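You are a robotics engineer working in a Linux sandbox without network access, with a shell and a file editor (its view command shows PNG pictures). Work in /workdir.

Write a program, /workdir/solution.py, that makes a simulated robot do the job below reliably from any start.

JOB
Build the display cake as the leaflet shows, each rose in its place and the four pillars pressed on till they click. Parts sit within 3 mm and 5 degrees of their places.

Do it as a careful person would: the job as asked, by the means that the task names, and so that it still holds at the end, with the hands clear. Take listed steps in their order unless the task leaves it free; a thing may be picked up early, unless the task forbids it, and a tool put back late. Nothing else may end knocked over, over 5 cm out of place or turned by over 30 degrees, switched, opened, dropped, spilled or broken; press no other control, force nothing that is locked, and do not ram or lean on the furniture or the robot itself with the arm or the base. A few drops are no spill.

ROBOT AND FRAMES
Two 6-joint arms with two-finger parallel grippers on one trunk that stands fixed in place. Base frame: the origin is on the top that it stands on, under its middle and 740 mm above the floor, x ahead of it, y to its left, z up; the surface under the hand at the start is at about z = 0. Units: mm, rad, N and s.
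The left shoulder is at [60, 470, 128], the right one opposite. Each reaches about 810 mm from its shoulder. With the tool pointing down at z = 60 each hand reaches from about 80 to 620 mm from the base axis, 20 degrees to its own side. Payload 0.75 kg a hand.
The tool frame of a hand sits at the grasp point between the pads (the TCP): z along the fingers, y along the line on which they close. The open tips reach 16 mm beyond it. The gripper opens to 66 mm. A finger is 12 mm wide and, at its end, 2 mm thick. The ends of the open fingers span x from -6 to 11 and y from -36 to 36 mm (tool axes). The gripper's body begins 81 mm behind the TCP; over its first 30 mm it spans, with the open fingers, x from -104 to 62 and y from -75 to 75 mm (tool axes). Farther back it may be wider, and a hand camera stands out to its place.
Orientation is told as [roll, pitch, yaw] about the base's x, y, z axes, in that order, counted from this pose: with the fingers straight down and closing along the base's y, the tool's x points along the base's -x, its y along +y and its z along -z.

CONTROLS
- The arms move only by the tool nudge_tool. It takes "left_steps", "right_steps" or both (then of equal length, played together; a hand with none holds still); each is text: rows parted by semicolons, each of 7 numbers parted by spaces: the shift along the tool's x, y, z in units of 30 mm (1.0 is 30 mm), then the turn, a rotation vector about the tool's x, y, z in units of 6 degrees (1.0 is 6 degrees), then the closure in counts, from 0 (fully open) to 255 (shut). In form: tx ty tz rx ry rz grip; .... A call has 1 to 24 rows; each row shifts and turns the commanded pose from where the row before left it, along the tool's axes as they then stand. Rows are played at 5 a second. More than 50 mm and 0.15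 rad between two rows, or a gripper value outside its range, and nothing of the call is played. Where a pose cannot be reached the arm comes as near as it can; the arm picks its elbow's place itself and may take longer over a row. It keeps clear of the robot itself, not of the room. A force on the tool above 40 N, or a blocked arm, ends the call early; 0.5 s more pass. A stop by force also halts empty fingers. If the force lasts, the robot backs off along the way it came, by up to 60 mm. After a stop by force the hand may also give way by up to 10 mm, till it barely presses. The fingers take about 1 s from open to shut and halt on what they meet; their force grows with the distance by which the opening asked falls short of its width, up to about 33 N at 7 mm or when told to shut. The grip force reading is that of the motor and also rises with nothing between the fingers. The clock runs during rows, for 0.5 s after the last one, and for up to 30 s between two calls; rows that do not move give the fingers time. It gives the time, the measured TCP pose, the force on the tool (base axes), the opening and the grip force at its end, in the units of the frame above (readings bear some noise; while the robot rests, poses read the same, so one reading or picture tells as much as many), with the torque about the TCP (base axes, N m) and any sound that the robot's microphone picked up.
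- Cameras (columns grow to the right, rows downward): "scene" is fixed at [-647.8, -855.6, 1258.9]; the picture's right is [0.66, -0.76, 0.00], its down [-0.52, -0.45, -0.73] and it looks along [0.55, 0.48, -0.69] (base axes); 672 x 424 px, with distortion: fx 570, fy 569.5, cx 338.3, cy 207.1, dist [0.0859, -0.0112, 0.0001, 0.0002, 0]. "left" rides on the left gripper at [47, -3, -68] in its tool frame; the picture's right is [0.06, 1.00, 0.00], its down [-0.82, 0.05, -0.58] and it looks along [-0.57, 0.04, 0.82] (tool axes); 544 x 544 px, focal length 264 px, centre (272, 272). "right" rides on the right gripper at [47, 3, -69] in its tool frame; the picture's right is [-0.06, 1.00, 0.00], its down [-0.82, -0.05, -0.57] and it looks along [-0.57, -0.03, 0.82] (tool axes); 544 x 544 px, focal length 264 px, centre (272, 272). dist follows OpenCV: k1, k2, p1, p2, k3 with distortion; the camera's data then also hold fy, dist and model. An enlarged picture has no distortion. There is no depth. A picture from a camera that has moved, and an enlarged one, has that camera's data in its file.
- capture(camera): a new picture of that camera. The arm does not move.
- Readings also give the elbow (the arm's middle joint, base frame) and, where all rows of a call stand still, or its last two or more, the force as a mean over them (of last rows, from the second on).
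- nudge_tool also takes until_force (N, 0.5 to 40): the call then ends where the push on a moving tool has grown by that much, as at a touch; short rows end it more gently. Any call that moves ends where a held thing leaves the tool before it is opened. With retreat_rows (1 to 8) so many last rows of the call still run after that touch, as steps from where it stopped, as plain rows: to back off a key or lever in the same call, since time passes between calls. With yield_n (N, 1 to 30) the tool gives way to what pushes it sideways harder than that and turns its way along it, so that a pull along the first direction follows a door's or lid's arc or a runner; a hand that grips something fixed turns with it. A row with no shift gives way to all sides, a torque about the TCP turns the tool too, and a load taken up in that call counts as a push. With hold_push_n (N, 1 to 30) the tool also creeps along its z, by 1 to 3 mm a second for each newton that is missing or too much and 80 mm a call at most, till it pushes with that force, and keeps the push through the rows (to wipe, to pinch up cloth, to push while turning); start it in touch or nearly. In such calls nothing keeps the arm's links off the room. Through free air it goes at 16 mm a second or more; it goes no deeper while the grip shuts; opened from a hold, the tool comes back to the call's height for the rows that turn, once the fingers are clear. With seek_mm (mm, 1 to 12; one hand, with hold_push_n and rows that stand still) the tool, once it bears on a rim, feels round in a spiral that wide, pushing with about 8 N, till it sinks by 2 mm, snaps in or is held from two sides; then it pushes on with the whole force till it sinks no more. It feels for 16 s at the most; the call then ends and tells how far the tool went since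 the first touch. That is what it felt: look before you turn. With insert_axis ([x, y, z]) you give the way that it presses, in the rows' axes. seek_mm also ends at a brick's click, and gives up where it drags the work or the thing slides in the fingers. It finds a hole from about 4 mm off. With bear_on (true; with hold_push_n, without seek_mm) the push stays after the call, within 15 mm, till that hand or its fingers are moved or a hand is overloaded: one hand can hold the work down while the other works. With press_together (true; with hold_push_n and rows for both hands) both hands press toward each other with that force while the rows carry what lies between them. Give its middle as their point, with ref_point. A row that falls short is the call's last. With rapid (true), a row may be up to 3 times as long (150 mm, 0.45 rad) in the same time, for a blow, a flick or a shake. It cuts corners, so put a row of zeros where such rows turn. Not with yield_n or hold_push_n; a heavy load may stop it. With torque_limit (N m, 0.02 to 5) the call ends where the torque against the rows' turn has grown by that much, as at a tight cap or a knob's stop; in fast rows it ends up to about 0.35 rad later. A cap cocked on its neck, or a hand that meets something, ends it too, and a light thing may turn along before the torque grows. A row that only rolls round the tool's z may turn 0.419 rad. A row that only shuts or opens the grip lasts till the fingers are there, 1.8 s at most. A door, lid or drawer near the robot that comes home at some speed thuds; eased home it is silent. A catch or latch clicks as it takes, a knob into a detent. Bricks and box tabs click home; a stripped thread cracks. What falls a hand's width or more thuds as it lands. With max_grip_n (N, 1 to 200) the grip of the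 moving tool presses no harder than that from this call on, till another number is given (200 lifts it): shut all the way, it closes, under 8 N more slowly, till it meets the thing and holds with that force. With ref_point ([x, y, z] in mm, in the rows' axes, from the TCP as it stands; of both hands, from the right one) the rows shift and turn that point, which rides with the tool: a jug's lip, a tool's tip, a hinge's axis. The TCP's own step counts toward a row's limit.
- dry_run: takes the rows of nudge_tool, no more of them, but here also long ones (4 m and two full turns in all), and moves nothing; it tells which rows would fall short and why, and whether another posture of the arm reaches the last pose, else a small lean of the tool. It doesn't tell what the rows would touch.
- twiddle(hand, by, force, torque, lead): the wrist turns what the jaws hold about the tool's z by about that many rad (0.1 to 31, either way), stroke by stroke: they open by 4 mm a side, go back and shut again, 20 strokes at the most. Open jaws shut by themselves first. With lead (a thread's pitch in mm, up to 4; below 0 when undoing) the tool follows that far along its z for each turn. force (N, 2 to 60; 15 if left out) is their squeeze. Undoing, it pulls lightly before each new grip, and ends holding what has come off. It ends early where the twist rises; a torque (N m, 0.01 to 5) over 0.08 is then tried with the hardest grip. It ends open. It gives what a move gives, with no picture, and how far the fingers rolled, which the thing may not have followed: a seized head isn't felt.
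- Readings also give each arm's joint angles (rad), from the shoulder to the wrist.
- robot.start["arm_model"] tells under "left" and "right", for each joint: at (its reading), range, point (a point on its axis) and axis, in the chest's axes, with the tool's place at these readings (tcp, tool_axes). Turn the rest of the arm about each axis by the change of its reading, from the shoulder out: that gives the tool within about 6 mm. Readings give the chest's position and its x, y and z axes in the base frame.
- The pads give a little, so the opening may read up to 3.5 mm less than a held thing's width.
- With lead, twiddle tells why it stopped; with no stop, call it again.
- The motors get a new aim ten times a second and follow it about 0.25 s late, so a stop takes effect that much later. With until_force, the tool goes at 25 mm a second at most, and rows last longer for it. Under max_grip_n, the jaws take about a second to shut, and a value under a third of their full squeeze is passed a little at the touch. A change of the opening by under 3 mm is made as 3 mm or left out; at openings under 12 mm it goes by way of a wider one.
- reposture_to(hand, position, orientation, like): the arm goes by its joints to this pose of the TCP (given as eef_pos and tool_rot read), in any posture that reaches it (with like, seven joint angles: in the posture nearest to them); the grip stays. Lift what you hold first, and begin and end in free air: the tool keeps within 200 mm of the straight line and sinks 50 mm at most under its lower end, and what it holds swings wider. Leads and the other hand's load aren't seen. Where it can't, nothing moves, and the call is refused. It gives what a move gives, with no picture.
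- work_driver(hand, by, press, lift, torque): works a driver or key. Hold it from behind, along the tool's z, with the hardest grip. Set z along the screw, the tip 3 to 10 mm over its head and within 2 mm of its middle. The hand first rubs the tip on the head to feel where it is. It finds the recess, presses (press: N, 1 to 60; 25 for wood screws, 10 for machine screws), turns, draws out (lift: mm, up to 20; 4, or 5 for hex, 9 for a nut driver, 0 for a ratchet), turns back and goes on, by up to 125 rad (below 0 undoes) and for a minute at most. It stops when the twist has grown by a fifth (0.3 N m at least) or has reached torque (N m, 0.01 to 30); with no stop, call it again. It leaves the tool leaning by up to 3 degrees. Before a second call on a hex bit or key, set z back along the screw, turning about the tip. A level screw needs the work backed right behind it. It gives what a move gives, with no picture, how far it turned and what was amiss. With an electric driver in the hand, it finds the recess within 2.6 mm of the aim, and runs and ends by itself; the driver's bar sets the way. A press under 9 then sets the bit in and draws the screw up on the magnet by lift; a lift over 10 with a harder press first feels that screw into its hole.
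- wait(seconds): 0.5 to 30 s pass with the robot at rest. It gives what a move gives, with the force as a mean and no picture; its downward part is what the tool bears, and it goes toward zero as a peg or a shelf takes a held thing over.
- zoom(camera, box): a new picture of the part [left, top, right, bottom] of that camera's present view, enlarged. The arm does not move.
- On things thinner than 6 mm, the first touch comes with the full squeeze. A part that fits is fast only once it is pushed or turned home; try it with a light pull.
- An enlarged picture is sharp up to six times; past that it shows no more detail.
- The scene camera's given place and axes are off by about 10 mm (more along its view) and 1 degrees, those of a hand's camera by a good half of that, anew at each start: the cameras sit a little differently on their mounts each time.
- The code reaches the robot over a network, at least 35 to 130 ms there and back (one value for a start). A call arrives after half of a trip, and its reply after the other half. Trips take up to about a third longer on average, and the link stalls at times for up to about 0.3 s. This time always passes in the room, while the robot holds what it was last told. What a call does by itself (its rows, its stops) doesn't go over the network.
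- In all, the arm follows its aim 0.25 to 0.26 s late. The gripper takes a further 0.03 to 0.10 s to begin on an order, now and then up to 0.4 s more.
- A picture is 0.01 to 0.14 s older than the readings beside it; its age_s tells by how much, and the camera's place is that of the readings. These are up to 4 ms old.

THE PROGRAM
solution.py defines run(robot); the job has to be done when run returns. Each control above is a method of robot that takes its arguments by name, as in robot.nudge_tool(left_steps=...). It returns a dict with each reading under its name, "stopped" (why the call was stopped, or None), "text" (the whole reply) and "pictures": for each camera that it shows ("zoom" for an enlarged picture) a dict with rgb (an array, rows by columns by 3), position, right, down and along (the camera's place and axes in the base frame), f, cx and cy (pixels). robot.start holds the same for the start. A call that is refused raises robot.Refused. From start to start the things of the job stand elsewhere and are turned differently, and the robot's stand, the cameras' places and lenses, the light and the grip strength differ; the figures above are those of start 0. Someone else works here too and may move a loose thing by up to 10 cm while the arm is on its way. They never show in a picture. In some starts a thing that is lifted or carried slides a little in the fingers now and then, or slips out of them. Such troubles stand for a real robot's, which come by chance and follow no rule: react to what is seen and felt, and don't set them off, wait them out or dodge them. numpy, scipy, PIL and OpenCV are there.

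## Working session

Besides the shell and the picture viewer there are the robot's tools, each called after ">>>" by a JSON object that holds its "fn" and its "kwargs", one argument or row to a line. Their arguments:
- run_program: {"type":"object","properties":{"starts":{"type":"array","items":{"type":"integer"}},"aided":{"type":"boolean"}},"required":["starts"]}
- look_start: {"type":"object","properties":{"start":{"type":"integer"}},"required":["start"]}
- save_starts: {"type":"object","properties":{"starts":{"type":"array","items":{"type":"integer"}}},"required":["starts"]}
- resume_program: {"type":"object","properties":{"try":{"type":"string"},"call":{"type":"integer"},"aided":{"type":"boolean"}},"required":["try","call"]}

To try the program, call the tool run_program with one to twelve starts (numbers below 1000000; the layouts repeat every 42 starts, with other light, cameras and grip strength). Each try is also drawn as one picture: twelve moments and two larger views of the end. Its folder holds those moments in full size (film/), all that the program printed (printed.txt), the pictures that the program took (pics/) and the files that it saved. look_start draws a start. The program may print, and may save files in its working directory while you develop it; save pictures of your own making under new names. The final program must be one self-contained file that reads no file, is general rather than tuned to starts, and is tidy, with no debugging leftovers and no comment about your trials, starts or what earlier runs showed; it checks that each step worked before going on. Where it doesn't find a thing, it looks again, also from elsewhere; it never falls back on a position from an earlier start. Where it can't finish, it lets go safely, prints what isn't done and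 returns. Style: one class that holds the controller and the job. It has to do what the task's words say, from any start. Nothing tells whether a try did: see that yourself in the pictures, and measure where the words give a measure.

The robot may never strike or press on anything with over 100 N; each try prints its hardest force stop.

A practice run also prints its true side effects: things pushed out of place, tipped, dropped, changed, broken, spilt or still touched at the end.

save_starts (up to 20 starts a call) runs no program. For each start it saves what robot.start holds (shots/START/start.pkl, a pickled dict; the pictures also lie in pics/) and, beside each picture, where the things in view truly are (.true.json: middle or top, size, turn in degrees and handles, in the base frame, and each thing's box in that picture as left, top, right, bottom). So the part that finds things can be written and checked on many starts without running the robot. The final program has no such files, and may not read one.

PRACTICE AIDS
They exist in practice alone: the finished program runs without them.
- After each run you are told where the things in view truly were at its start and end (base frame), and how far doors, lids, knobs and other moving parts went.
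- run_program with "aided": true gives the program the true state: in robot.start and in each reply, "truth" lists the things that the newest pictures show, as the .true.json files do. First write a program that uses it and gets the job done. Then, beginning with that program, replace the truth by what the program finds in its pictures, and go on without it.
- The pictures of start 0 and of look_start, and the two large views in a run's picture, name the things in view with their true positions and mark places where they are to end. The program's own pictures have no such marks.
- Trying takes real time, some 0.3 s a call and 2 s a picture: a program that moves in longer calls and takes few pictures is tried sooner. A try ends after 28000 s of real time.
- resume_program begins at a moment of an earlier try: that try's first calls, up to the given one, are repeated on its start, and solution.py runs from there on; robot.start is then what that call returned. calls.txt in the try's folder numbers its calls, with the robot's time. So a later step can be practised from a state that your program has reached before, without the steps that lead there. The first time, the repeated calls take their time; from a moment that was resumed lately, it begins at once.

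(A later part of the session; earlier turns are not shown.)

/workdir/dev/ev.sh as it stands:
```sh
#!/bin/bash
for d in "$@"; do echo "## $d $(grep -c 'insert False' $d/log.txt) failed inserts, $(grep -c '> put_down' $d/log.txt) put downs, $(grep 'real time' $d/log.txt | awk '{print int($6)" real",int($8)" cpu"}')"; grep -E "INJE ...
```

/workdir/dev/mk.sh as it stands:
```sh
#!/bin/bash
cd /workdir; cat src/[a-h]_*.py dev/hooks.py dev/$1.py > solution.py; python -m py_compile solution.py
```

View /workdir/runs/038_start1008/film.png

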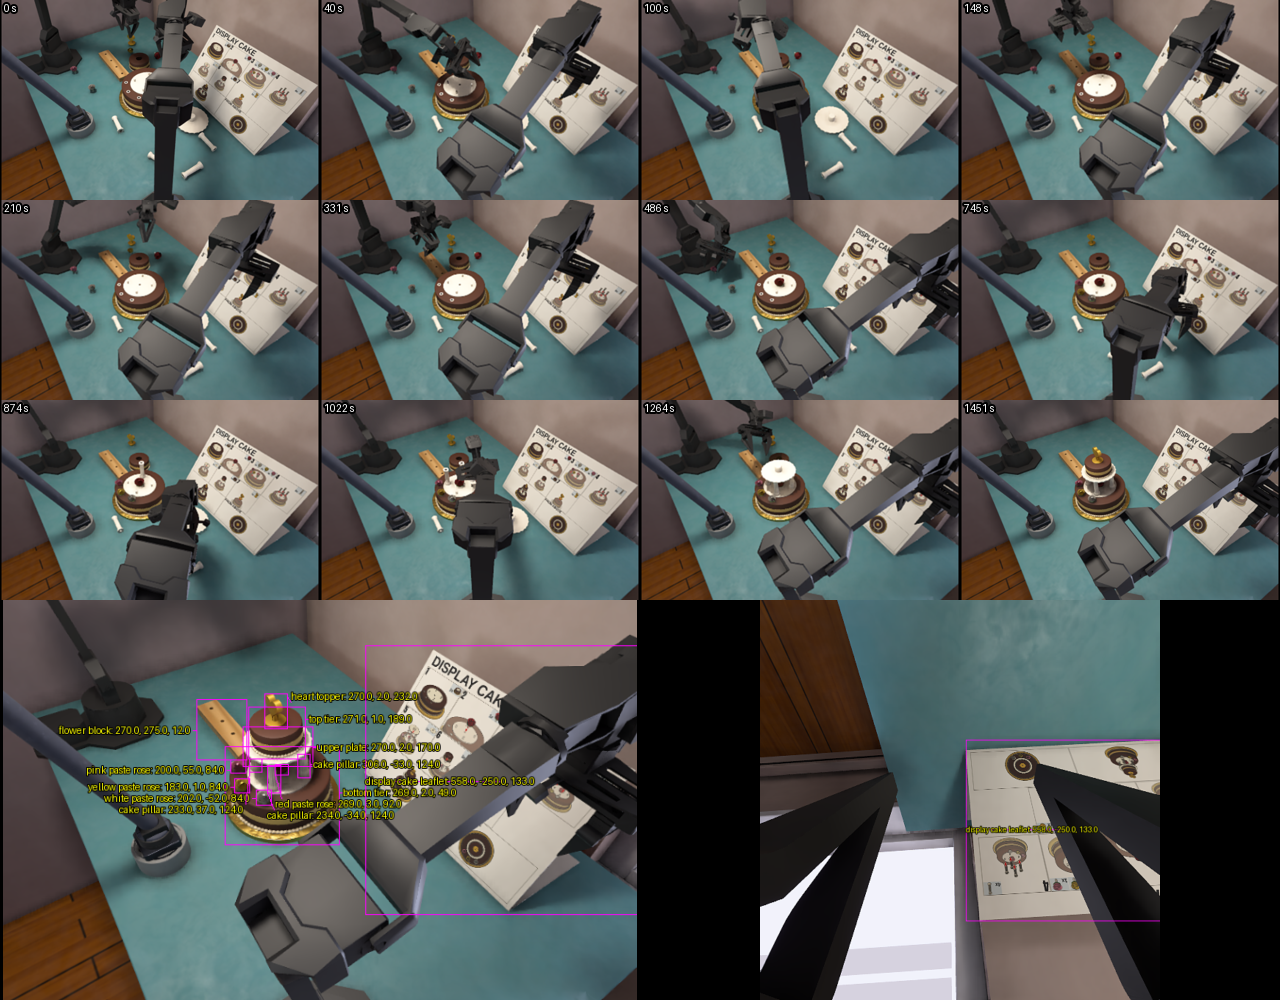

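View /workdir/runs/038_start1016/film.png

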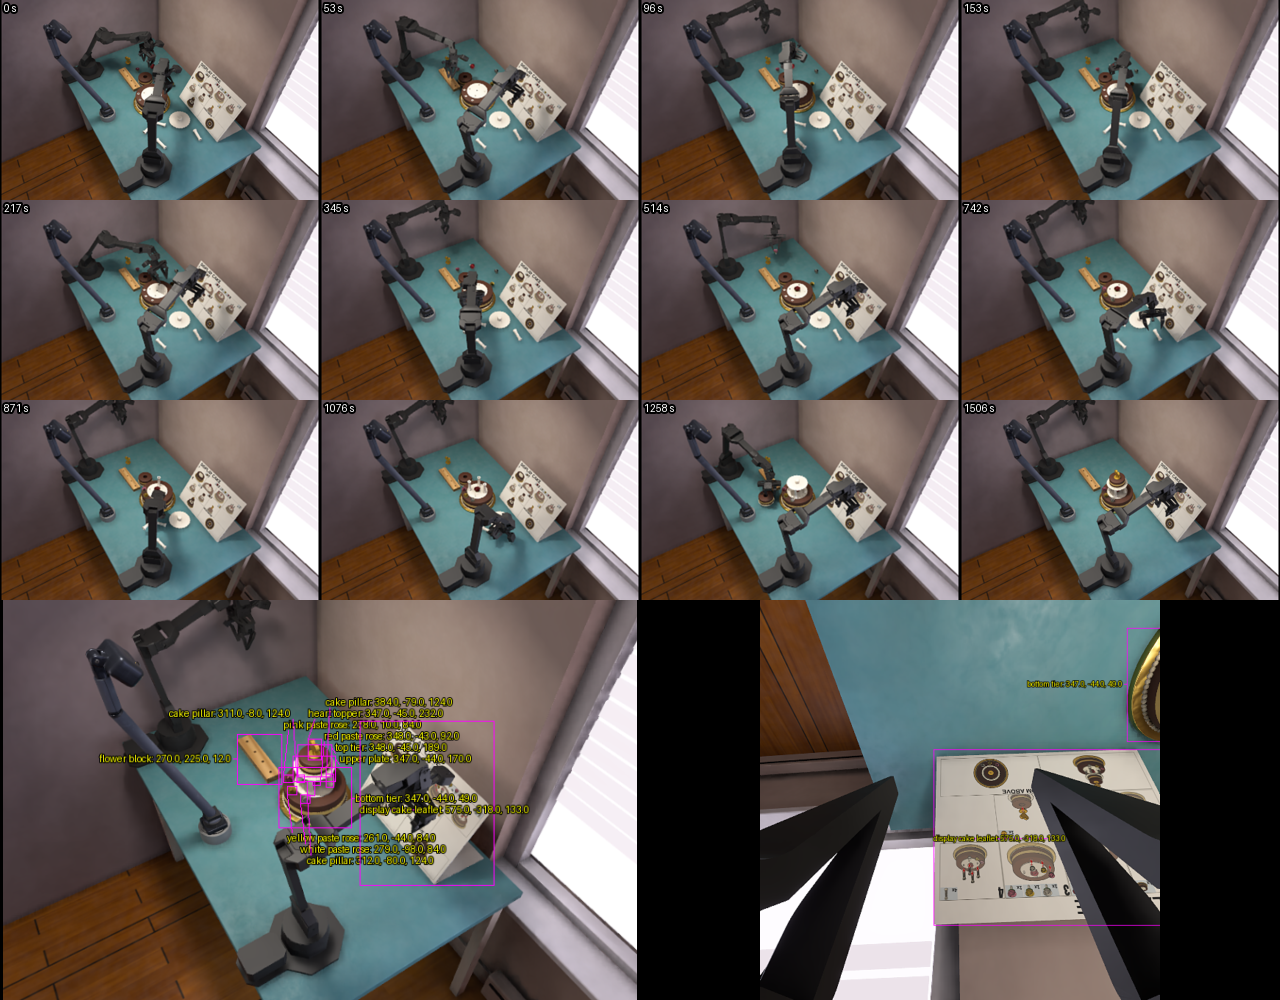

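View /workdir/runs/038_start1018/film.png

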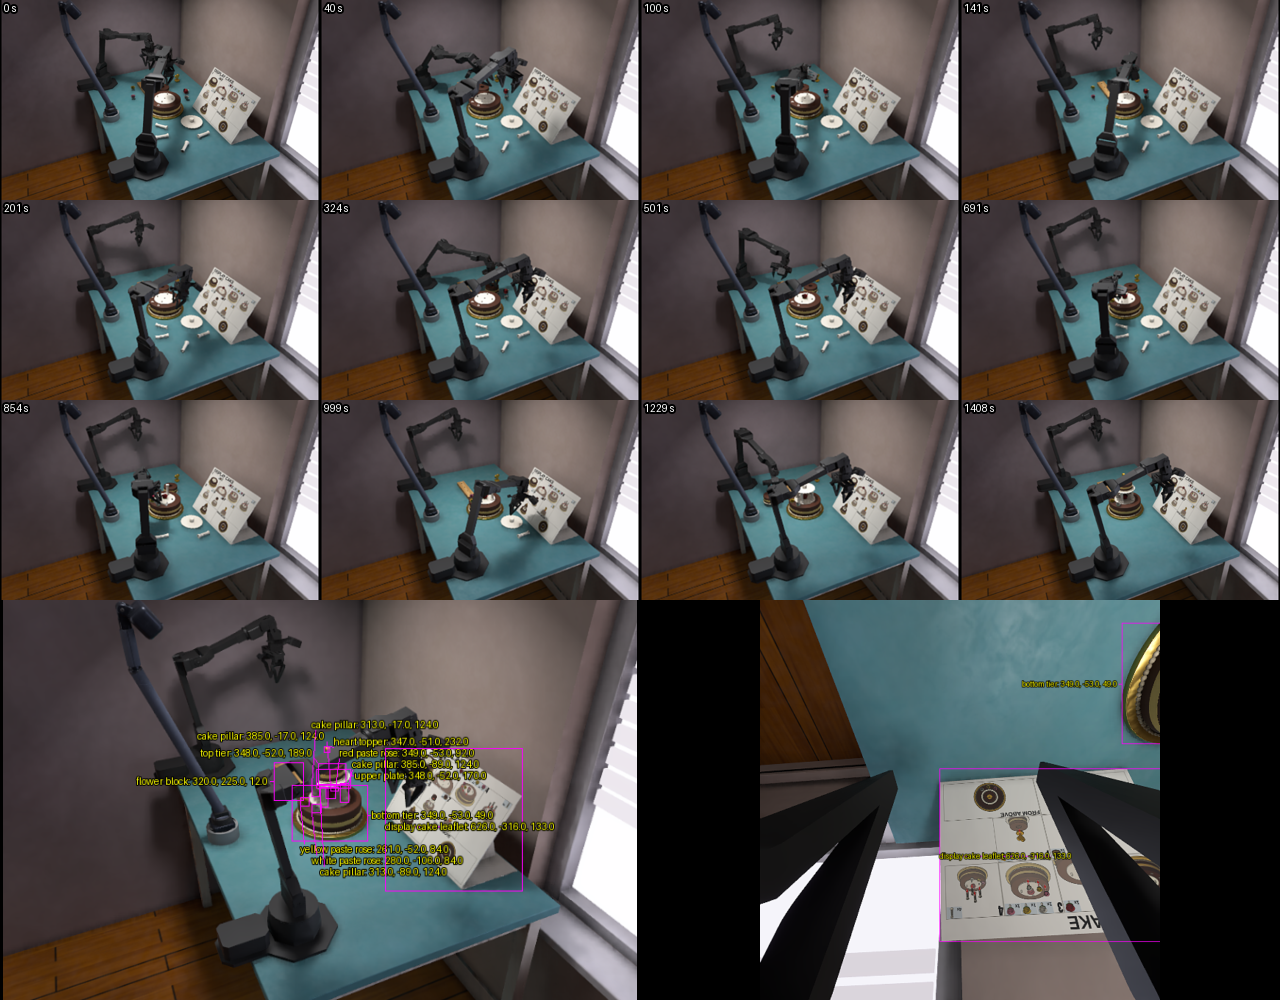

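```bash
cd /workdir; ls runs/038_start1018 runs/038_start1018/film; ls runs/038_start1018/pics | wc -l; ls runs/038_start1018/pics | head; cat runs/038_start1018/pics/$(ls runs/038_start1018/pics | grep json | sed -n 10p); awk '{print $4,$5,$6,$7,$8}' runs/038_start1018/calls.txt | sort | uniq -c; cat runs/038_start1018/printed.txt
```

```text
runs/038_start1018:
calls.txt
film
film.png
pics
printed.txt
solution.py

runs/038_start1018/film:
00_0s.png
01_40s.png
02_100s.png
03_141s.png
04_201s.png
05_324s.png
06_501s.png
07_691s.png
08_854s.png
09_999s.png
10_1229s.png
11_1408s.png
458
000_left.json
000_left.png
000_right.json
000_right.png
000_scene.json
000_scene.png
007_zoom.json
007_zoom.png
011_zoom.json
011_zoom.png
{"position": [384.8, 248.4, 270.6], "right": [0.7078, 0.3349, -0.6221], "down": [0.6914, -0.5089, 0.5128], "along": [-0.1449, -0.793, -0.5917], "f": 711.9, "cx": 258.5, "cy": 245.1, "age_s": 0.047}     16 dry_run    
    594 nudge_tool    
    205 wait    
    226 zoom    
The cake is built.
```

```bash
cd /workdir && dev/mk.sh x12
```

```text
(no output)
```

>>> {"fn": "run_program", "kwargs": {
  "starts": [1018,1008,1016,1020,1021,1022,1023,1024,1025,1026,1027,1028]
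}}

```text
start 1018: the program ran to its end; ended at 736 s after 455 calls; force stops 0; side effects: none; picture: runs/039_start1018/film.png
truly, at the start (base frame, mm): bottom tier middle [350.0, -50.0, 49.0], turned -90.0 degrees; red paste rose middle [582.0, 74.0, 18.0], turned -82.0 degrees; pink paste rose middle [199.0, 158.0, 18.0], turned 133.0 degrees; yellow paste rose middle [238.0, 280.0, 18.0], turned -19.0 degrees; white paste rose middle [532.0, -15.0, 18.0], turned -87.0 degrees; upper plate middle [436.0, -261.0, 17.0], turned -91.0 degrees; top tier middle [426.0, 160.0, 24.0], turned -94.0 degrees; heart topper middle [598.0, 262.0, 31.0], turned -159.0 degrees; cake pillar middle [289.0, -445.0, 11.0], turned -137.0 degrees; cake pillar middle [248.0, -225.0, 11.0], turned 129.0 degrees; cake pillar middle [212.0, -313.0, 11.0], turned 168.0 degrees; cake pillar middle [436.0, -397.0, 11.0], turned 5.0 degrees; flower block middle [320.0, 225.0, 12.0], turned -90.0 degrees; display cake leaflet middle [626.0, -316.0, 133.0], turned -90.0 degrees
truly, at the end (base frame, mm): bottom tier middle [350.0, -50.0, 49.0], turned -90.0 degrees; red paste rose middle [351.0, -50.0, 92.0], turned 90.0 degrees; pink paste rose middle [281.0, 4.0, 84.0], turned -138.0 degrees; yellow paste rose middle [262.0, -50.0, 84.0], turned 12.0 degrees; white paste rose middle [608.0, -97.0, 14.0], turned 84.0 degrees; upper plate middle [436.0, -261.0, 17.0], turned -91.0 degrees; top tier middle [426.0, 160.0, 24.0], turned -94.0 degrees; heart topper middle [598.0, 262.0, 31.0], turned -159.0 degrees; cake pillar middle [289.0, -445.0, 11.0], turned -137.0 degrees; cake pillar middle [248.0, -225.0, 11.0], turned 129.0 degrees; cake pillar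 middle [212.0, -313.0, 11.0], turned 168.0 degrees; cake pillar middle [436.0, -397.0, 11.0], turned 5.0 degrees; display cake leaflet middle [626.0, -316.0, 133.0], turned -90.0 degrees; flower block middle [320.0, 225.0, 12.0], turned -90.0 degrees
Not done, since the white rose couldn't be found or put in its place. Still to be fitted: white rose, pillar, upper plate, top tier, topper.

start 1008: the program ran to its end; ended at 1339 s after 979 calls; force stops 0; side effects: none; picture: runs/039_start1008/film.png
truly, at the start (base frame, mm): bottom tier middle [300.0, 0.0, 49.0], turned -90.0 degrees; red paste rose middle [493.0, 217.0, 18.0], turned -178.0 degrees; pink paste rose middle [93.0, 335.0, 18.0], turned 123.0 degrees; yellow paste rose middle [392.0, 319.0, 18.0], turned 120.0 degrees; white paste rose middle [113.0, 167.0, 18.0], turned 11.0 degrees; upper plate middle [375.0, -215.0, 17.0], turned -90.0 degrees; top tier middle [381.0, 208.0, 24.0], turned -85.0 degrees; heart topper middle [441.0, 396.0, 31.0], turned -65.0 degrees; cake pillar middle [118.0, -69.0, 11.0], turned 83.0 degrees; cake pillar middle [356.0, -330.0, 11.0], turned -90.0 degrees; cake pillar middle [240.0, -383.0, 11.0], turned 177.0 degrees; cake pillar middle [166.0, -287.0, 11.0], turned 112.0 degrees; flower block middle [270.0, 275.0, 12.0], turned -90.0 degrees; display cake leaflet middle [558.0, -250.0, 133.0], turned -91.0 degrees
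truly, at the end (base frame, mm): bottom tier middle [299.0, -4.0, 49.0], turned -90.0 degrees; red paste rose middle [299.0, -4.0, 92.0], turned 62.0 degrees; pink paste rose middle [230.0, 51.0, 84.0], turned -86.0 degrees; yellow paste rose middle [212.0, -3.0, 84.0], turned -36.0 degrees; white paste rose middle [230.0, -57.0, 84.0], turned -9.0 degrees; upper plate middle [299.0, -4.0, 170.0], turned 0.0 degrees; top tier middle [299.0, -4.0, 189.0], turned -105.0 degrees; heart topper middle [300.0, -4.0, 232.0], turned -90.0 degrees; cake pillar middle [262.0, -39.0, 124.0], turned -95.0 degrees; cake pillar middle [335.0, 32.0, 124.0], turned -102.0 degrees; cake pillar middle [334.0, -40.0, 124.0], turned -82.0 degrees; cake pillar middle [263.0, 33.0, 124.0], turned -54.0 degrees; flower block middle [270.0, 275.0, 12.0], turned -90.0 degrees; display cake leaflet middle [558.0, -250.0, 133.0], turned -91.0 degrees
The cake is built.

start 1016: the program ran to its end; ended at 1317 s after 958 calls; force stops 0; side effects: none; picture: runs/039_start1016/film.png
truly, at the start (base frame, mm): bottom tier middle [300.0, -50.0, 49.0], turned -90.0 degrees; red paste rose middle [478.0, 258.0, 18.0], turned 20.0 degrees; pink paste rose middle [365.0, 271.0, 18.0], turned 29.0 degrees; yellow paste rose middle [501.0, 8.0, 18.0], turned -171.0 degrees; white paste rose middle [600.0, 102.0, 18.0], turned 92.0 degrees; upper plate middle [374.0, -273.0, 17.0], turned -97.0 degrees; top tier middle [365.0, 153.0, 24.0], turned -90.0 degrees; heart topper middle [347.0, 394.0, 31.0], turned 115.0 degrees; cake pillar middle [400.0, -427.0, 11.0], turned -99.0 degrees; cake pillar middle [180.0, -363.0, 11.0], turned -79.0 degrees; cake pillar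 middle [166.0, -230.0, 11.0], turned 20.0 degrees; cake pillar middle [250.0, -234.0, 11.0], turned 128.0 degrees; flower block middle [270.0, 225.0, 12.0], turned -90.0 degrees; display cake leaflet middle [575.0, -318.0, 133.0], turned -92.0 degrees
truly, at the end (base frame, mm): bottom tier middle [297.0, -51.0, 49.0], turned -91.0 degrees; red paste rose middle [297.0, -51.0, 92.0], turned -33.0 degrees; pink paste rose middle [229.0, 3.0, 84.0], turned 83.0 degrees; yellow paste rose middle [211.0, -49.0, 84.0], turned -58.0 degrees; white paste rose middle [228.0, -103.0, 84.0], turned -5.0 degrees; upper plate middle [297.0, -51.0, 170.0], turned -91.0 degrees; top tier middle [298.0, -51.0, 189.0], turned -93.0 degrees; heart topper middle [299.0, -51.0, 232.0], turned -91.0 degrees; cake pillar middle [334.0, -16.0, 124.0], turned -76.0 degrees; cake pillar middle [262.0, -15.0, 124.0], turned -58.0 degrees; cake pillar middle [260.0, -87.0, 124.0], turned -66.0 degrees; cake pillar middle [332.0, -88.0, 124.0], turned -53.0 degrees; display cake leaflet middle [575.0, -318.0, 133.0], turned -92.0 degrees; flower block middle [270.0, 225.0, 12.0], turned -90.0 degrees
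The cake is built.

start 1020: the program ran to its end; ended at 1201 s after 922 calls; force stops 0; side effects: none; picture: runs/039_start1020/film.png
truly, at the start (base frame, mm): bottom tier middle [350.0, 50.0, 49.0], turned -90.0 degrees; red paste rose middle [341.0, 466.0, 22.0], turned -3.0 degrees; pink paste rose middle [502.0, 430.0, 18.0], turned 167.0 degrees; yellow paste rose middle [509.0, 113.0, 18.0], turned 57.0 degrees; white paste rose middle [506.0, 357.0, 18.0], turned -122.0 degrees; upper plate middle [419.0, -175.0, 17.0], turned -87.0 degrees; top tier middle [466.0, 262.0, 24.0], turned -82.0 degrees; heart topper middle [428.0, 472.0, 31.0], turned -42.0 degrees; cake pillar middle [343.0, -390.0, 11.0], turned -109.0 degrees; cake pillar middle [415.0, -299.0, 11.0], turned 156.0 degrees; cake pillar middle [238.0, -220.0, 11.0], turned -150.0 degrees; cake pillar middle [234.0, -345.0, 11.0], turned -43.0 degrees; flower block middle [320.0, 325.0, 12.0], turned -90.0 degrees; display cake leaflet middle [619.0, -144.0, 133.0], turned -92.0 degrees
truly, at the end (base frame, mm): bottom tier middle [348.0, 45.0, 49.0], turned -90.0 degrees; red paste rose middle [348.0, 45.0, 92.0], turned 102.0 degrees; pink paste rose middle [280.0, 99.0, 84.0], turned 63.0 degrees; yellow paste rose middle [261.0, 45.0, 84.0], turned -73.0 degrees; white paste rose middle [280.0, -8.0, 84.0], turned 105.0 degrees; upper plate middle [348.0, 45.0, 170.0], turned -91.0 degrees; top tier middle [348.0, 46.0, 189.0], turned -109.0 degrees; heart topper middle [348.0, 46.0, 232.0], turned 89.0 degrees; cake pillar middle [384.0, 9.0, 124.0], turned -59.0 degrees; cake pillar middle [312.0, 81.0, 124.0], turned -68.0 degrees; cake pillar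 middle [312.0, 9.0, 124.0], turned -87.0 degrees; flower block middle [320.0, 325.0, 12.0], turned -90.0 degrees
The cake is built.

start 1021: the program ran to its end; ended at 1285 s after 966 calls; force stops 0; side effects: none; picture: runs/039_start1021/film.png
truly, at the start (base frame, mm): bottom tier middle [314.0, -62.0, 49.0], turned -85.0 degrees; red paste rose middle [472.0, 266.0, 18.0], turned 84.0 degrees; pink paste rose middle [209.0, 141.0, 18.0], turned 0.0 degrees; yellow paste rose middle [138.0, 298.0, 18.0], turned 103.0 degrees; white paste rose middle [190.0, 228.0, 18.0], turned 97.0 degrees; upper plate middle [401.0, -471.0, 17.0], turned -148.0 degrees; top tier middle [566.0, 129.0, 24.0], turned 20.0 degrees; heart topper middle [520.0, 283.0, 31.0], turned -105.0 degrees; cake pillar middle [120.0, -339.0, 11.0], turned 148.0 degrees; cake pillar middle [284.0, -295.0, 11.0], turned -83.0 degrees; cake pillar middle [468.0, -339.0, 11.0], turned 166.0 degrees; cake pillar middle [229.0, -437.0, 11.0], turned 28.0 degrees; flower block middle [320.0, 225.0, 12.0], turned -90.0 degrees; display cake leaflet middle [631.0, -290.0, 133.0], turned -90.0 degrees
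truly, at the end (base frame, mm): bottom tier middle [314.0, -63.0, 49.0], turned -86.0 degrees; pink paste rose middle [241.0, -15.0, 84.0], turned 86.0 degrees; yellow paste rose middle [228.0, -70.0, 84.0], turned 171.0 degrees; white paste rose middle [250.0, -121.0, 84.0], turned 113.0 degrees; upper plate middle [314.0, -63.0, 170.0], turned -85.0 degrees; top tier middle [315.0, -63.0, 189.0], turned -127.0 degrees; heart topper middle [315.0, -63.0, 232.0], turned -88.0 degrees; cake pillar middle [281.0, -102.0, 124.0], turned -121.0 degrees; cake pillar middle [275.0, -30.0, 124.0], turned -75.0 degrees; cake pillar middle [353.0, -96.0, 124.0], turned -102.0 degrees; flower block middle [320.0, 225.0, 12.0], turned -90.0 degrees; display cake leaflet middle [631.0, -290.0, 133.0], turned -90.0 degrees
The cake is built.

start 1022: the program ran to its end; ended at 1325 s after 985 calls; force stops 0; side effects: none; picture: runs/039_start1022/film.png
truly, at the start (base frame, mm): bottom tier middle [350.0, -50.0, 49.0], turned -90.0 degrees; red paste rose middle [445.0, 320.0, 18.0], turned 160.0 degrees; pink paste rose middle [149.0, 222.0, 18.0], turned -153.0 degrees; yellow paste rose middle [373.0, 389.0, 18.0], turned -71.0 degrees; white paste rose middle [171.0, 137.0, 18.0], turned -16.0 degrees; upper plate middle [381.0, -261.0, 17.0], turned -89.0 degrees; top tier middle [515.0, 174.0, 24.0], turned -175.0 degrees; heart topper middle [516.0, 283.0, 31.0], turned 39.0 degrees; cake pillar middle [205.0, -342.0, 11.0], turned -73.0 degrees; cake pillar middle [271.0, -380.0, 11.0], turned 87.0 degrees; cake pillar middle [415.0, -472.0, 11.0], turned 173.0 degrees; cake pillar middle [434.0, -378.0, 11.0], turned 26.0 degrees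; flower block middle [320.0, 225.0, 12.0], turned -90.0 degrees; display cake leaflet middle [631.0, -291.0, 133.0], turned -91.0 degrees
truly, at the end (base frame, mm): bottom tier middle [348.0, -53.0, 49.0], turned -90.0 degrees; red paste rose middle [349.0, -53.0, 92.0], turned 90.0 degrees; pink paste rose middle [279.0, 1.0, 84.0], turned -45.0 degrees; yellow paste rose middle [262.0, -53.0, 84.0], turned -73.0 degrees; white paste rose middle [281.0, -106.0, 84.0], turned -111.0 degrees; upper plate middle [348.0, -53.0, 170.0], turned -90.0 degrees; top tier middle [349.0, -53.0, 189.0], turned 111.0 degrees; heart topper middle [349.0, -53.0, 232.0], turned -90.0 degrees; cake pillar middle [312.0, -17.0, 124.0], turned -108.0 degrees; cake pillar middle [384.0, -89.0, 124.0], turned -22.0 degrees; cake pillar middle [312.0, -89.0, 124.0], turned -84.0 degrees; flower block middle [320.0, 225.0, 12.0], turned -90.0 degrees; display cake leaflet middle [631.0, -291.0, 133.0], turned -91.0 degrees
The cake is built.

start 1023: the program ran to its end; ended at 1457 s after 1086 calls; force stops 0; side effects: none; picture: runs/039_start1023/film.png
truly, at the start (base frame, mm): bottom tier middle [250.0, 50.0, 49.0], turned -90.0 degrees; red paste rose middle [476.0, 250.0, 18.0], turned -100.0 degrees; pink paste rose middle [299.0, 409.0, 18.0], turned -32.0 degrees; yellow paste rose middle [524.0, 270.0, 18.0], turned -77.0 degrees; white paste rose middle [324.0, 484.0, 18.0], turned 75.0 degrees; upper plate middle [307.0, -191.0, 17.0], turned -123.0 degrees; top tier middle [322.0, 247.0, 24.0], turned -89.0 degrees; heart topper middle [85.0, 312.0, 31.0], turned 48.0 degrees; cake pillar middle [99.0, -256.0, 11.0], turned 118.0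 degrees; cake pillar middle [340.0, -394.0, 11.0], turned 36.0 degrees; cake pillar middle [33.0, -144.0, 11.0], turned -161.0 degrees; cake pillar middle [201.0, -393.0, 11.0], turned -82.0 degrees; display cake leaflet middle [516.0, -244.0, 133.0], turned -91.0 degrees; flower block middle [220.0, 325.0, 12.0], turned -90.0 degrees
truly, at the end (base frame, mm): bottom tier middle [249.0, 45.0, 49.0], turned -90.0 degrees; red paste rose middle [249.0, 44.0, 92.0], turned 58.0 degrees; pink paste rose middle [181.0, 98.0, 84.0], turned 45.0 degrees; yellow paste rose middle [163.0, 45.0, 84.0], turned 93.0 degrees; white paste rose middle [180.0, -9.0, 84.0], turned -156.0 degrees; upper plate middle [249.0, 45.0, 170.0], turned -90.0 degrees; top tier middle [249.0, 44.0, 189.0], turned -136.0 degrees; heart topper middle [249.0, 45.0, 232.0], turned -90.0 degrees; cake pillar middle [213.0, 9.0, 124.0], turned -97.0 degrees; cake pillar middle [285.0, 80.0, 124.0], turned -111.0 degrees; cake pillar middle [285.0, 8.0, 124.0], turned -63.0 degrees; cake pillar middle [213.0, 81.0, 124.0], turned -54.0 degrees; display cake leaflet middle [516.0, -244.0, 133.0], turned -91.0 degrees; flower block middle [220.0, 325.0, 12.0], turned -90.0 degrees
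The cake is built.

start 1024: the program ran to its end; ended at 1491 s after 1144 calls; force stops 0; side effects: none; picture: runs/039_start1024/film.png
truly, at the start (base frame, mm): bottom tier middle [350.0, -50.0, 49.0], turned -90.0 degrees; red paste rose middle [391.0, 210.0, 18.0], turned -115.0 degrees; pink paste rose middle [542.0, -9.0, 18.0], turned 62.0 degrees; yellow paste rose middle [318.0, 414.0, 18.0], turned -54.0 degrees; white paste rose middle [110.0, 109.0, 18.0], turned -141.0 degrees; upper plate middle [425.0, -265.0, 17.0], turned -90.0 degrees; top tier middle [537.0, 215.0, 24.0], turned 60.0 degrees; heart topper middle [156.0, 248.0, 31.0], turned 96.0 degrees; cake pillar middle [125.0, -272.0, 11.0], turned -162.0 degrees; cake pillar middle [276.0, -385.0, 11.0], turned 145.0 degrees; cake pillar middle [440.0, -378.0, 11.0], turned 106.0 degrees; cake pillar middle [138.0, -156.0, 11.0], turned 131.0 degrees; flower block middle [320.0, 225.0, 12.0], turned -90.0 degrees; display cake leaflet middle [614.0, -332.0, 133.0], turned -89.0 degrees
truly, at the end (base frame, mm): bottom tier middle [347.0, -57.0, 49.0], turned -91.0 degrees; red paste rose middle [347.0, -57.0, 92.0], turned 158.0 degrees; pink paste rose middle [279.0, -3.0, 84.0], turned 57.0 degrees; yellow paste rose middle [261.0, -57.0, 84.0], turned 133.0 degrees; white paste rose middle [277.0, -110.0, 84.0], turned 117.0 degrees; upper plate middle [347.0, -57.0, 170.0], turned -91.0 degrees; top tier middle [347.0, -58.0, 189.0], turned -38.0 degrees; heart topper middle [348.0, -57.0, 232.0], turned -91.0 degrees; cake pillar middle [382.0, -94.0, 124.0], turned -88.0 degrees; cake pillar middle [311.0, -21.0, 124.0], turned -76.0 degrees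; cake pillar middle [383.0, -22.0, 124.0], turned -91.0 degrees; cake pillar middle [310.0, -93.0, 124.0], turned -116.0 degrees; display cake leaflet middle [614.0, -332.0, 133.0], turned -89.0 degrees; flower block middle [320.0, 225.0, 12.0], turned -90.0 degrees
The left hand has lost the red rose.
The left hand has lost the red rose.
The right hand has lost the top tier.
The cake is built.

start 1025: the program ran to its end; ended at 1439 s after 1066 calls; force stops 0; side effects: none; picture: runs/039_start1025/film.png
truly, at the start (base frame, mm): bottom tier middle [338.0, -53.0, 49.0], turned -90.0 degrees; red paste rose middle [463.0, 293.0, 18.0], turned -22.0 degrees; pink paste rose middle [145.0, 292.0, 18.0], turned -24.0 degrees; yellow paste rose middle [541.0, 36.0, 18.0], turned 37.0 degrees; white paste rose middle [441.0, 235.0, 18.0], turned -129.0 degrees; upper plate middle [404.0, -273.0, 17.0], turned -173.0 degrees; top tier middle [435.0, 140.0, 24.0], turned -90.0 degrees; heart topper middle [289.0, 446.0, 31.0], turned 126.0 degrees; cake pillar middle [141.0, -296.0, 11.0], turned 169.0 degrees; cake pillar middle [172.0, -144.0, 11.0], turned -75.0 degrees; cake pillar middle [280.0, -383.0, 11.0], turned 100.0 degrees; cake pillar middle [345.0, -514.0, 11.0], turned -80.0 degrees; flower block middle [320.0, 225.0, 12.0], turned -90.0 degrees; display cake leaflet middle [609.0, -357.0, 133.0], turned -89.0 degrees
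truly, at the end (base frame, mm): bottom tier middle [336.0, -58.0, 49.0], turned -91.0 degrees; red paste rose middle [336.0, -58.0, 92.0], turned 13.0 degrees; pink paste rose middle [267.0, -3.0, 84.0], turned 85.0 degrees; yellow paste rose middle [249.0, -56.0, 84.0], turned 116.0 degrees; white paste rose middle [267.0, -111.0, 84.0], turned 176.0 degrees; upper plate middle [335.0, -58.0, 170.0], turned 179.0 degrees; top tier middle [336.0, -58.0, 189.0], turned -140.0 degrees; heart topper middle [336.0, -59.0, 232.0], turned -90.0 degrees; cake pillar middle [299.0, -94.0, 124.0], turned -114.0 degrees; cake pillar middle [300.0, -22.0, 124.0], turned -62.0 degrees; cake pillar middle [371.0, -95.0, 124.0], turned -24.0 degrees; flower block middle [320.0, 225.0, 12.0], turned -90.0 degrees; display cake leaflet middle [609.0, -357.0, 133.0], turned -89.0 degrees
The cake is built.

start 1026: the program ran to its end; ended at 1378 s after 1042 calls; force stops 0; side effects: none; picture: runs/039_start1026/film.png
truly, at the start (base frame, mm): bottom tier middle [350.0, -50.0, 49.0], turned -90.0 degrees; red paste rose middle [258.0, 380.0, 18.0], turned 140.0 degrees; pink paste rose middle [138.0, 273.0, 18.0], turned -155.0 degrees; yellow paste rose middle [402.0, 235.0, 18.0], turned -7.0 degrees; white paste rose middle [413.0, 298.0, 18.0], turned -84.0 degrees; upper plate middle [425.0, -265.0, 17.0], turned -90.0 degrees; top tier middle [496.0, 144.0, 24.0], turned -92.0 degrees; heart topper middle [98.0, 54.0, 31.0], turned -31.0 degrees; cake pillar middle [401.0, -477.0, 11.0], turned -26.0 degrees; cake pillar middle [299.0, -230.0, 11.0], turned 138.0 degrees; cake pillar middle [434.0, -378.0, 11.0], turned -76.0 degrees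; cake pillar middle [192.0, -224.0, 11.0], turned -179.0 degrees; flower block middle [320.0, 225.0, 12.0], turned -90.0 degrees; display cake leaflet middle [620.0, -247.0, 133.0], turned -89.0 degrees
truly, at the end (base frame, mm): bottom tier middle [349.0, -54.0, 49.0], turned -90.0 degrees; red paste rose middle [349.0, -54.0, 92.0], turned 137.0 degrees; pink paste rose middle [281.0, 0.0, 84.0], turned -47.0 degrees; yellow paste rose middle [262.0, -53.0, 84.0], turned -95.0 degrees; white paste rose middle [281.0, -107.0, 84.0], turned 165.0 degrees; upper plate middle [348.0, -54.0, 170.0], turned -90.0 degrees; top tier middle [348.0, -54.0, 189.0], turned 101.0 degrees; heart topper middle [348.0, -55.0, 232.0], turned -90.0 degrees; cake pillar middle [313.0, -90.0, 124.0], turned -123.0 degrees; flower block middle [320.0, 225.0, 12.0], turned -90.0 degrees; display cake leaflet middle [620.0, -247.0, 133.0], turned -89.0 degrees
The cake is built.

start 1027: the program ran to its end; ended at 1295 s after 987 calls; force stops 0; side effects: none; picture: runs/039_start1027/film.png
truly, at the start (base frame, mm): bottom tier middle [350.0, -50.0, 49.0], turned -90.0 degrees; red paste rose middle [421.0, 186.0, 18.0], turned -162.0 degrees; pink paste rose middle [179.0, 263.0, 18.0], turned -84.0 degrees; yellow paste rose middle [497.0, 210.0, 18.0], turned 175.0 degrees; white paste rose middle [452.0, 270.0, 18.0], turned -59.0 degrees; upper plate middle [424.0, -275.0, 17.0], turned -84.0 degrees; top tier middle [575.0, 58.0, 24.0], turned -69.0 degrees; heart topper middle [218.0, 190.0, 31.0], turned -21.0 degrees; cake pillar middle [240.0, -481.0, 11.0], turned 113.0 degrees; cake pillar middle [262.0, -228.0, 11.0], turned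 -157.0 degrees; cake pillar middle [262.0, -366.0, 11.0], turned 152.0 degrees; cake pillar middle [403.0, -490.0, 11.0], turned -95.0 degrees; flower block middle [320.0, 225.0, 12.0], turned -90.0 degrees; display cake leaflet middle [624.0, -290.0, 133.0], turned -90.0 degrees
truly, at the end (base frame, mm): bottom tier middle [349.0, -53.0, 49.0], turned -90.0 degrees; red paste rose middle [349.0, -53.0, 92.0], turned 45.0 degrees; pink paste rose middle [281.0, 1.0, 84.0], turned -1.0 degrees; yellow paste rose middle [262.0, -52.0, 84.0], turned 56.0 degrees; white paste rose middle [281.0, -106.0, 84.0], turned -125.0 degrees; upper plate middle [349.0, -52.0, 170.0], turned -91.0 degrees; top tier middle [349.0, -52.0, 189.0], turned 121.0 degrees; heart topper middle [349.0, -52.0, 232.0], turned 89.0 degrees; cake pillar middle [313.0, -88.0, 124.0], turned -120.0 degrees; cake pillar middle [385.0, -89.0, 124.0], turned -105.0 degrees; cake pillar middle [313.0, -16.0, 124.0], turned -89.0 degrees; flower block middle [320.0, 225.0, 12.0], turned -90.0 degrees; display cake leaflet middle [624.0, -290.0, 133.0], turned -90.0 degrees
The cake is built.

start 1028: the program ran to its end; ended at 1158 s after 837 calls; force stops 0; side effects: none; picture: runs/039_start1028/film.png
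truly, at the start (base frame, mm): bottom tier middle [300.0, 0.0, 49.0], turned -90.0 degrees; red paste rose middle [493.0, 279.0, 18.0], turned 162.0 degrees; pink paste rose middle [113.0, 146.0, 18.0], turned 50.0 degrees; yellow paste rose middle [95.0, 256.0, 18.0], turned 89.0 degrees; white paste rose middle [280.0, 264.0, 26.0], turned -90.0 degrees; upper plate middle [343.0, -217.0, 17.0], turned -93.0 degrees; top tier middle [381.0, 218.0, 24.0], turned -98.0 degrees; heart topper middle [578.0, 211.0, 31.0], turned 160.0 degrees; cake pillar middle [207.0, -212.0, 11.0], turned 75.0 degrees; cake pillar middle [120.0, -293.0, 11.0], turned 15.0 degrees; cake pillar middle [300.0, -402.0, 11.0], turned -69.0 degrees; cake pillar middle [368.0, -389.0, 11.0], turned 65.0 degrees; flower block middle [280.0, 299.0, 12.0], turned -90.0 degrees; display cake leaflet middle [569.0, -271.0, 133.0], turned -91.0 degrees
truly, at the end (base frame, mm): bottom tier middle [299.0, -4.0, 49.0], turned -90.0 degrees; red paste rose middle [299.0, -4.0, 92.0], turned 151.0 degrees; pink paste rose middle [230.0, 50.0, 84.0], turned 144.0 degrees; yellow paste rose middle [212.0, -3.0, 84.0], turned 80.0 degrees; white paste rose middle [230.0, -57.0, 84.0], turned 165.0 degrees; upper plate middle [298.0, -3.0, 170.0], turned -90.0 degrees; top tier middle [297.0, -3.0, 189.0], turned -116.0 degrees; heart topper middle [297.0, -4.0, 232.0], turned 90.0 degrees; cake pillar middle [263.0, -40.0, 124.0], turned -108.0 degrees; cake pillar middle [335.0, -40.0, 124.0], turned -29.0 degrees; cake pillar middle [263.0, 32.0, 124.0], turned -83.0 degrees; cake pillar middle [335.0, 32.0, 124.0], turned -118.0 degrees; flower block middle [280.0, 299.0, 12.0], turned -90.0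 degrees; display cake leaflet middle [569.0, -271.0, 133.0], turned -91.0 degrees
The cake is built.
```

```bash
cd /workdir && cp final_c.py solution.py && sed -n '/===== white rose/,$p' runs/039_start1018/log.txt | cut -c1-200 | head -90; grep -A16 "survey True" runs/039_start1018/log.txt | cut -c1-150
```

```text
[359 546 v86] ===== white rose
[364 555 v87]   found white rose [536.8 -13.6  -0. ] tilt 0.1 az -17 head -1.8
[364 555 v87] spot_near white rose 1 3 [] 2s
[364 555 v87] inspect [536.8 -13.6  -0. ] tilt 0.1 az -17 head -1.8 
[368 564 v87] plan ('right', True, 28.0, 44.0, 2.47, 'grip', '[-2.2 -3.9 39.8] tilt 150.0 az 60 head -120.0', 'target', '[ 285.7 -102.2   66.8] tilt 0.0 az 165 head -14.9') 
[373 573 v88] NOTE None ['heard: thud']
[383 586 v88] pick (False, 44.2, 0.0) 
[389 598 v89]   found white rose [601.5 -32.3  15.3] tilt 89.9 az -16 head -18.8
[389 598 v89] inspect None 
[389 598 v89] spot_near white rose 0 3 [] 0s
[389 598 v89] inspect None 
[392 605 v90]   found white rose [606.3 -42.1   1.8] tilt 55.0 az -2 head -1.8
[396 617 v91]   found white rose [601.2 -34.9  15.2] tilt 89.8 az -17 head -16.9
[396 617 v91] inspect [601.2 -34.9  15.2] tilt 89.8 az -17 head -16.9 
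[399 621 v92]   found white rose [601.1 -34.3  15.1] tilt 89.6 az -17 head -15.7
[399 621 v92] inspect [601.1 -34.3  15.1] tilt 89.6 az -17 head -15.7 
[399 621 v92] plan None 
[399 621 v92] > drag_near [601.1 -34.3  15.1] tilt 89.6 az -17 head -15.7
[399 621 v92] drag_near False 
[399 621 v92] > push_clear [601.1 -34.3  15.1] tilt 89.6 az -17 head -15.7
[399 621 v92] push_clear None 
[400 628 v92] spot_near white rose 0 3 [] 0s
[400 628 v92] inspect None 
[403 633 v93]   found white rose [602.1 -33.8  15.5] tilt 90.1 az -16 head 164.0
[406 639 v94]   found white rose [601.7 -32.4  15.2] tilt 89.7 az -16 head -18.3
[406 639 v94] inspect [601.7 -32.4  15.2] tilt 89.7 az -16 head -18.3 
[409 645 v95]   found white rose [601.4 -32.9  15. ] tilt 89.7 az -17 head -15.3
[409 645 v95] inspect [601.4 -32.9  15. ] tilt 89.7 az -17 head -15.3 
[409 645 v95] plan None 
[409 645 v95] > drag_near [601.4 -32.9  15. ] tilt 89.7 az -17 head -15.3
[409 645 v95] drag_near False 
[409 645 v95] > push_clear [601.4 -32.9  15. ] tilt 89.7 az -17 head -15.3
[409 645 v95] push_clear None 
[413 653 v96]   found white rose [601.7 -33.2  15.1] tilt 89.8 az -17 head -19.1
[413 653 v96] inspect [601.7 -33.2  15.1] tilt 89.8 az -17 head -19.1 
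[413 653 v96] plan None 
[413 653 v96] > drag_near [601.7 -33.2  15.1] tilt 89.8 az -17 head -19.1
[413 653 v96] drag_near False 
[413 653 v96] > push_clear [601.7 -33.2  15.1] tilt 89.8 az -17 head -19.1
[413 653 v96] push_clear None 
[417 659 v97]   found white rose [601.9 -32.7  15. ] tilt 89.6 az -16 head -13.2
[417 659 v97] inspect [601.9 -32.7  15. ] tilt 89.6 az -16 head -13.2 
[417 659 v97] plan None 
[417 659 v97] > drag_near [601.9 -32.7  15. ] tilt 89.6 az -16 head -13.2
[417 659 v97] drag_near False 
[417 659 v97] > push_clear [601.9 -32.7  15. ] tilt 89.6 az -16 head -13.2
[417 659 v97] push_clear None 
[422 668 v98]   found white rose [602.  -32.   15.6] tilt 90.2 az -16 head 172.3
[422 668 v98] inspect [602.  -32.   15.6] tilt 90.2 az -16 head 172.3 
[422 668 v98] plan None 
[422 668 v98] > drag_near [602.  -32.   15.6] tilt 90.2 az -16 head 172.3
[422 668 v98] drag_near False 
[422 668 v98] > push_clear [602.  -32.   15.6] tilt 90.2 az -16 head 172.3
[422 668 v98] push_clear None 
[425 672 v99]   found white rose [601.9 -31.9  15.5] tilt 90.1 az -16 head 152.2
[425 672 v99] inspect [601.9 -31.9  15.5] tilt 90.1 az -16 head 152.2 
[425 672 v99] plan None 
[425 672 v99] > drag_near [601.9 -31.9  15.5] tilt 90.1 az -16 head 152.2
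[425 672 v99] drag_near False 
[425 672 v99] > push_clear [601.9 -31.9  15.5] tilt 90.1 az -16 head 152.2
[425 672 v99] push_clear None 
[428 676 v100]   found white rose [601.9 -32.2  15.4] tilt 90.1 az -16 head 157.5
[428 676 v100] inspect [601.9 -32.2  15.4] tilt 90.1 az -16 head 157.5 
[428 676 v100] plan None 
[428 676 v100] > drag_near [601.9 -32.2  15.4] tilt 90.1 az -16 head 157.5
[428 676 v100] drag_near False 
[428 676 v100] > push_clear [601.9 -32.2  15.4] tilt 90.1 az -16 head 157.5
[428 676 v100] push_clear None 
[431 681 v101]   found white rose [602.1 -31.5  15.6] tilt 90.3 az -17 head 164.1
[431 681 v101] inspect [602.1 -31.5  15.6] tilt 90.3 az -17 head 164.1 
[431 681 v101] plan None 
[431 681 v101] > drag_near [602.1 -31.5  15.6] tilt 90.3 az -17 head 164.1
[431 681 v101] drag_near False 
[431 681 v101] > push_clear [602.1 -31.5  15.6] tilt 90.3 az -17 head 164.1
[431 681 v101] push_clear None 
[435 689 v102]   found white rose [601.5 -32.6  15. ] tilt 89.7 az -17 head -14.5
[435 689 v102] inspect [601.5 -32.6  15. ] tilt 89.7 az -17 head -14.5 
[435 689 v102] plan None 
[435 689 v102] > drag_near [601.5 -32.6  15. ] tilt 89.7 az -17 head -14.5
[435 689 v102] drag_near False 
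[435 689 v102] > push_clear [601.5 -32.6  15. ] tilt 89.7 az -17 head -14.5
[443 708 v102] push_clear None 
[447 714 v103]   found white rose [591.6 -91.6  15.6] tilt 89.9 az -7 head -8.3
[447 714 v103] inspect None 
[451 727 v104]   found white rose [592.3 -91.8  15.5] tilt 89.7 az -8 head -5.7
[451 727 v104] inspect [592.3 -91.8  15.5] tilt 89.7 az -8 head -5.7 
[454 730 v105]   found white rose [591.8 -91.7  15.4] tilt 89.7 az -8 head -6.2
[454 730 v105] inspect [591.8 -91.7  15.4] tilt 89.7 az -8 head -6.2 
[454 730 v105] plan None 
[454 730 v105] > drag_near [591.8 -91.7  15.4] tilt 89.7 az -8 head -6.2
[116 217 v31] survey True [ -65. -675.  725.  575.]
[116 217 v31]    leaflet [ 708. -315.   80.] [ 532.4 -315.5    0.4] tilt 27.0 az 0 head 0.3
[116 217 v31]    block [323. 226.  12.] [322.7 226.1  -0.2] tilt 1.0 az -4 head 0.2
[116 217 v31]    upper plate [ 440. -259.   17.] [ 440.  -258.9    0.4] tilt 0.4 az 58 head 5.9
[116 217 v31]    top tier [430. 162.  24.] [429.6 161.9   0.1] tilt 0.4 az -83 head 7.6
[116 217 v31]    topper [602. 263.  31.] [601.9 263.4   0.7] tilt 0.2 az 150 head 108.9
[116 217 v31]    pillar [ 294. -444.   12.] [ 321.2 -418.9   12.5] tilt 91.2 az -137 head 42.6
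[116 217 v31]    pillar [ 441. -396.   11.] [ 403.6 -399.5   12. ] tilt 91.1 az 5 head -175.5
[116 217 v31]    pillar [ 216. -312.   12.] [ 252.7 -319.8   12.2] tilt 90.7 az 168 head -12.4
[116 217 v31]    pillar [ 252. -223.   13.] [ 276.2 -252.5   13.6] tilt 91.4 az 129 head -50.4
[116 217 v31]    red rose [583.  78.  21.] [604.   80.5  20.6] tilt 89.8 az -174 head -174.0
[116 217 v31]    pink rose [202. 159.  18.] [202.3 159.1   0.3] tilt 0.0 az -65 head -2.9
[116 217 v31]    yellow rose [241. 281.  18.] [241.  281.5  -0. ] tilt 0.1 az -156 head 4.9
[116 217 v31]    white rose [537. -13.  18.] [536.8 -13.5   0.1] tilt 0.1 az -155 head -1.4
[116 217 v31] SAVED survey
[119 250 v32] read_leaflet ['pink rose', 'yellow rose', 'white rose'] 
[119 250 v32] SAVED step1
```

```bash
cd /workdir && W=170 dev/ev.sh runs/039_start10{08,16,2*} | grep -v "cake not seen"
```

```text
## runs/039_start1008 0 failed inserts, 3 put downs, 2036 real 145 cpu
[77 154 v23] prepare True misfit 59.09112583970885
[179 326 v50] spot_near pink rose 1 3 [] 2s
[179 326 v50] inspect None 
[908 1245 v207] pick (False, 28.6, 0.0) 
[914 1255 v209] inspect None 
## runs/039_start1016 0 failed inserts, 3 put downs, 2072 real 136 cpu
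[77 152 v23] prepare True misfit 105.38853372505966
## runs/039_start1020 1 failed inserts, 1 put downs, 1945 real 175 cpu
[78 161 v23] prepare True misfit 65.39205488198681
## runs/039_start1021 0 failed inserts, 3 put downs, 1995 real 144 cpu
[79 154 v23] prepare True misfit 72.48689479684933
## runs/039_start1022 1 failed inserts, 4 put downs, 2184 real 176 cpu
[80 165 v23] prepare True misfit 37.50903334176668
[474 688 v118] not permitted right [ 208.5 -351.8   18.2] tilt 139.0 az 107 head 107.0
[476 689 v118] not permitted right [ 206.1 -343.8   19.4] tilt 149.0 az 107 head 107.0
## runs/039_start1023 0 failed inserts, 6 put downs, 2187 real 145 cpu
[96 184 v29] prepare True misfit 51.21926684032652
## runs/039_start1024 1 failed inserts, 5 put downs, 2401 real 172 cpu
[80 155 v23] prepare True misfit 67.2174881328113
[147 287 v40] NOTE stopped in row 4 (left hand): the held thing left the tool; the commanded pose is now the measured one ['stopped in row 4 (left hand): the held thing l
[147 287 v40] GIVE UP left 14.6
[178 329 v46] NOTE stopped in row 4 (left hand): the held thing left the tool; the commanded pose is now the measured one ['stopped in row 4 (left hand): the held thing l
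[178 329 v46] in hand False 0.89 moved [-0.  0.  0. -0. -0. -0.] open 24.8
[178 329 v46] GIVE UP left 24.8
[957 1264 v204] NOTE stopped in row 4 (right hand): the held thing left the tool; the commanded pose is now the measured one ['stopped in row 4 (right hand): the held thi
[957 1264 v204] in hand False 0.85 moved [ 0. -0.  0. -0. -0. -0.] open 18.4
[957 1264 v204] GIVE UP right 18.4
## runs/039_start1025 0 failed inserts, 5 put downs, 2187 real 171 cpu
[78 160 v23] prepare True misfit 65.84839412992459
[300 480 v72] pick (False, 44.1, 0.0) 
[311 500 v74] inspect None 
## runs/039_start1026 0 failed inserts, 4 put downs, 2128 real 157 cpu
[82 164 v23] prepare True misfit 104.9091758174426
[847 1128 v186] pick (False, 56.0, 0.0) 
[856 1147 v188] inspect None 
## runs/039_start1027 0 failed inserts, 3 put downs, 1967 real 162 cpu
[81 152 v23] prepare True misfit 56.26677960654443
[124 252 v34] NOTE None ['heard: thud']
[246 389 v66]   lost white rose [456.1 270.   -0. ] tilt 0.0 az 126 head 3.4
[425 615 v106] NOTE None ["right hand out of reach, approached as far as the arm can: row 1 (row 1: the arm would meet the robot's body; short by 7.0 mm and 0.0 rad)"]
[426 616 v106] pick (False, 32.9, 0.1) 
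[509 718 v123] NOTE None ["right hand out of reach, approached as far as the arm can: row 1 (row 1: the arm would meet the robot's body; short by 3.0 mm and 0.0 rad)"]
[510 719 v123] pick (False, 32.7, 0.0) 
[644 882 v153] not permitted right [ 239.  -469.2   17.9] tilt 138.8 az -67 head -67.4
[646 883 v153] not permitted right [ 242.2 -476.9   19.1] tilt 148.8 az -67 head -67.4
[800 1071 v188] plan None 
[800 1071 v188] > drag_near [578.7  58.1   0.1] tilt 0.3 az 109 head -0.7
[819 1095 v189] drag_near True 
## runs/039_start1028 0 failed inserts, 1 put downs, 1881 real 123 cpu
[78 162 v23] prepare True misfit 41.79362130942076
```

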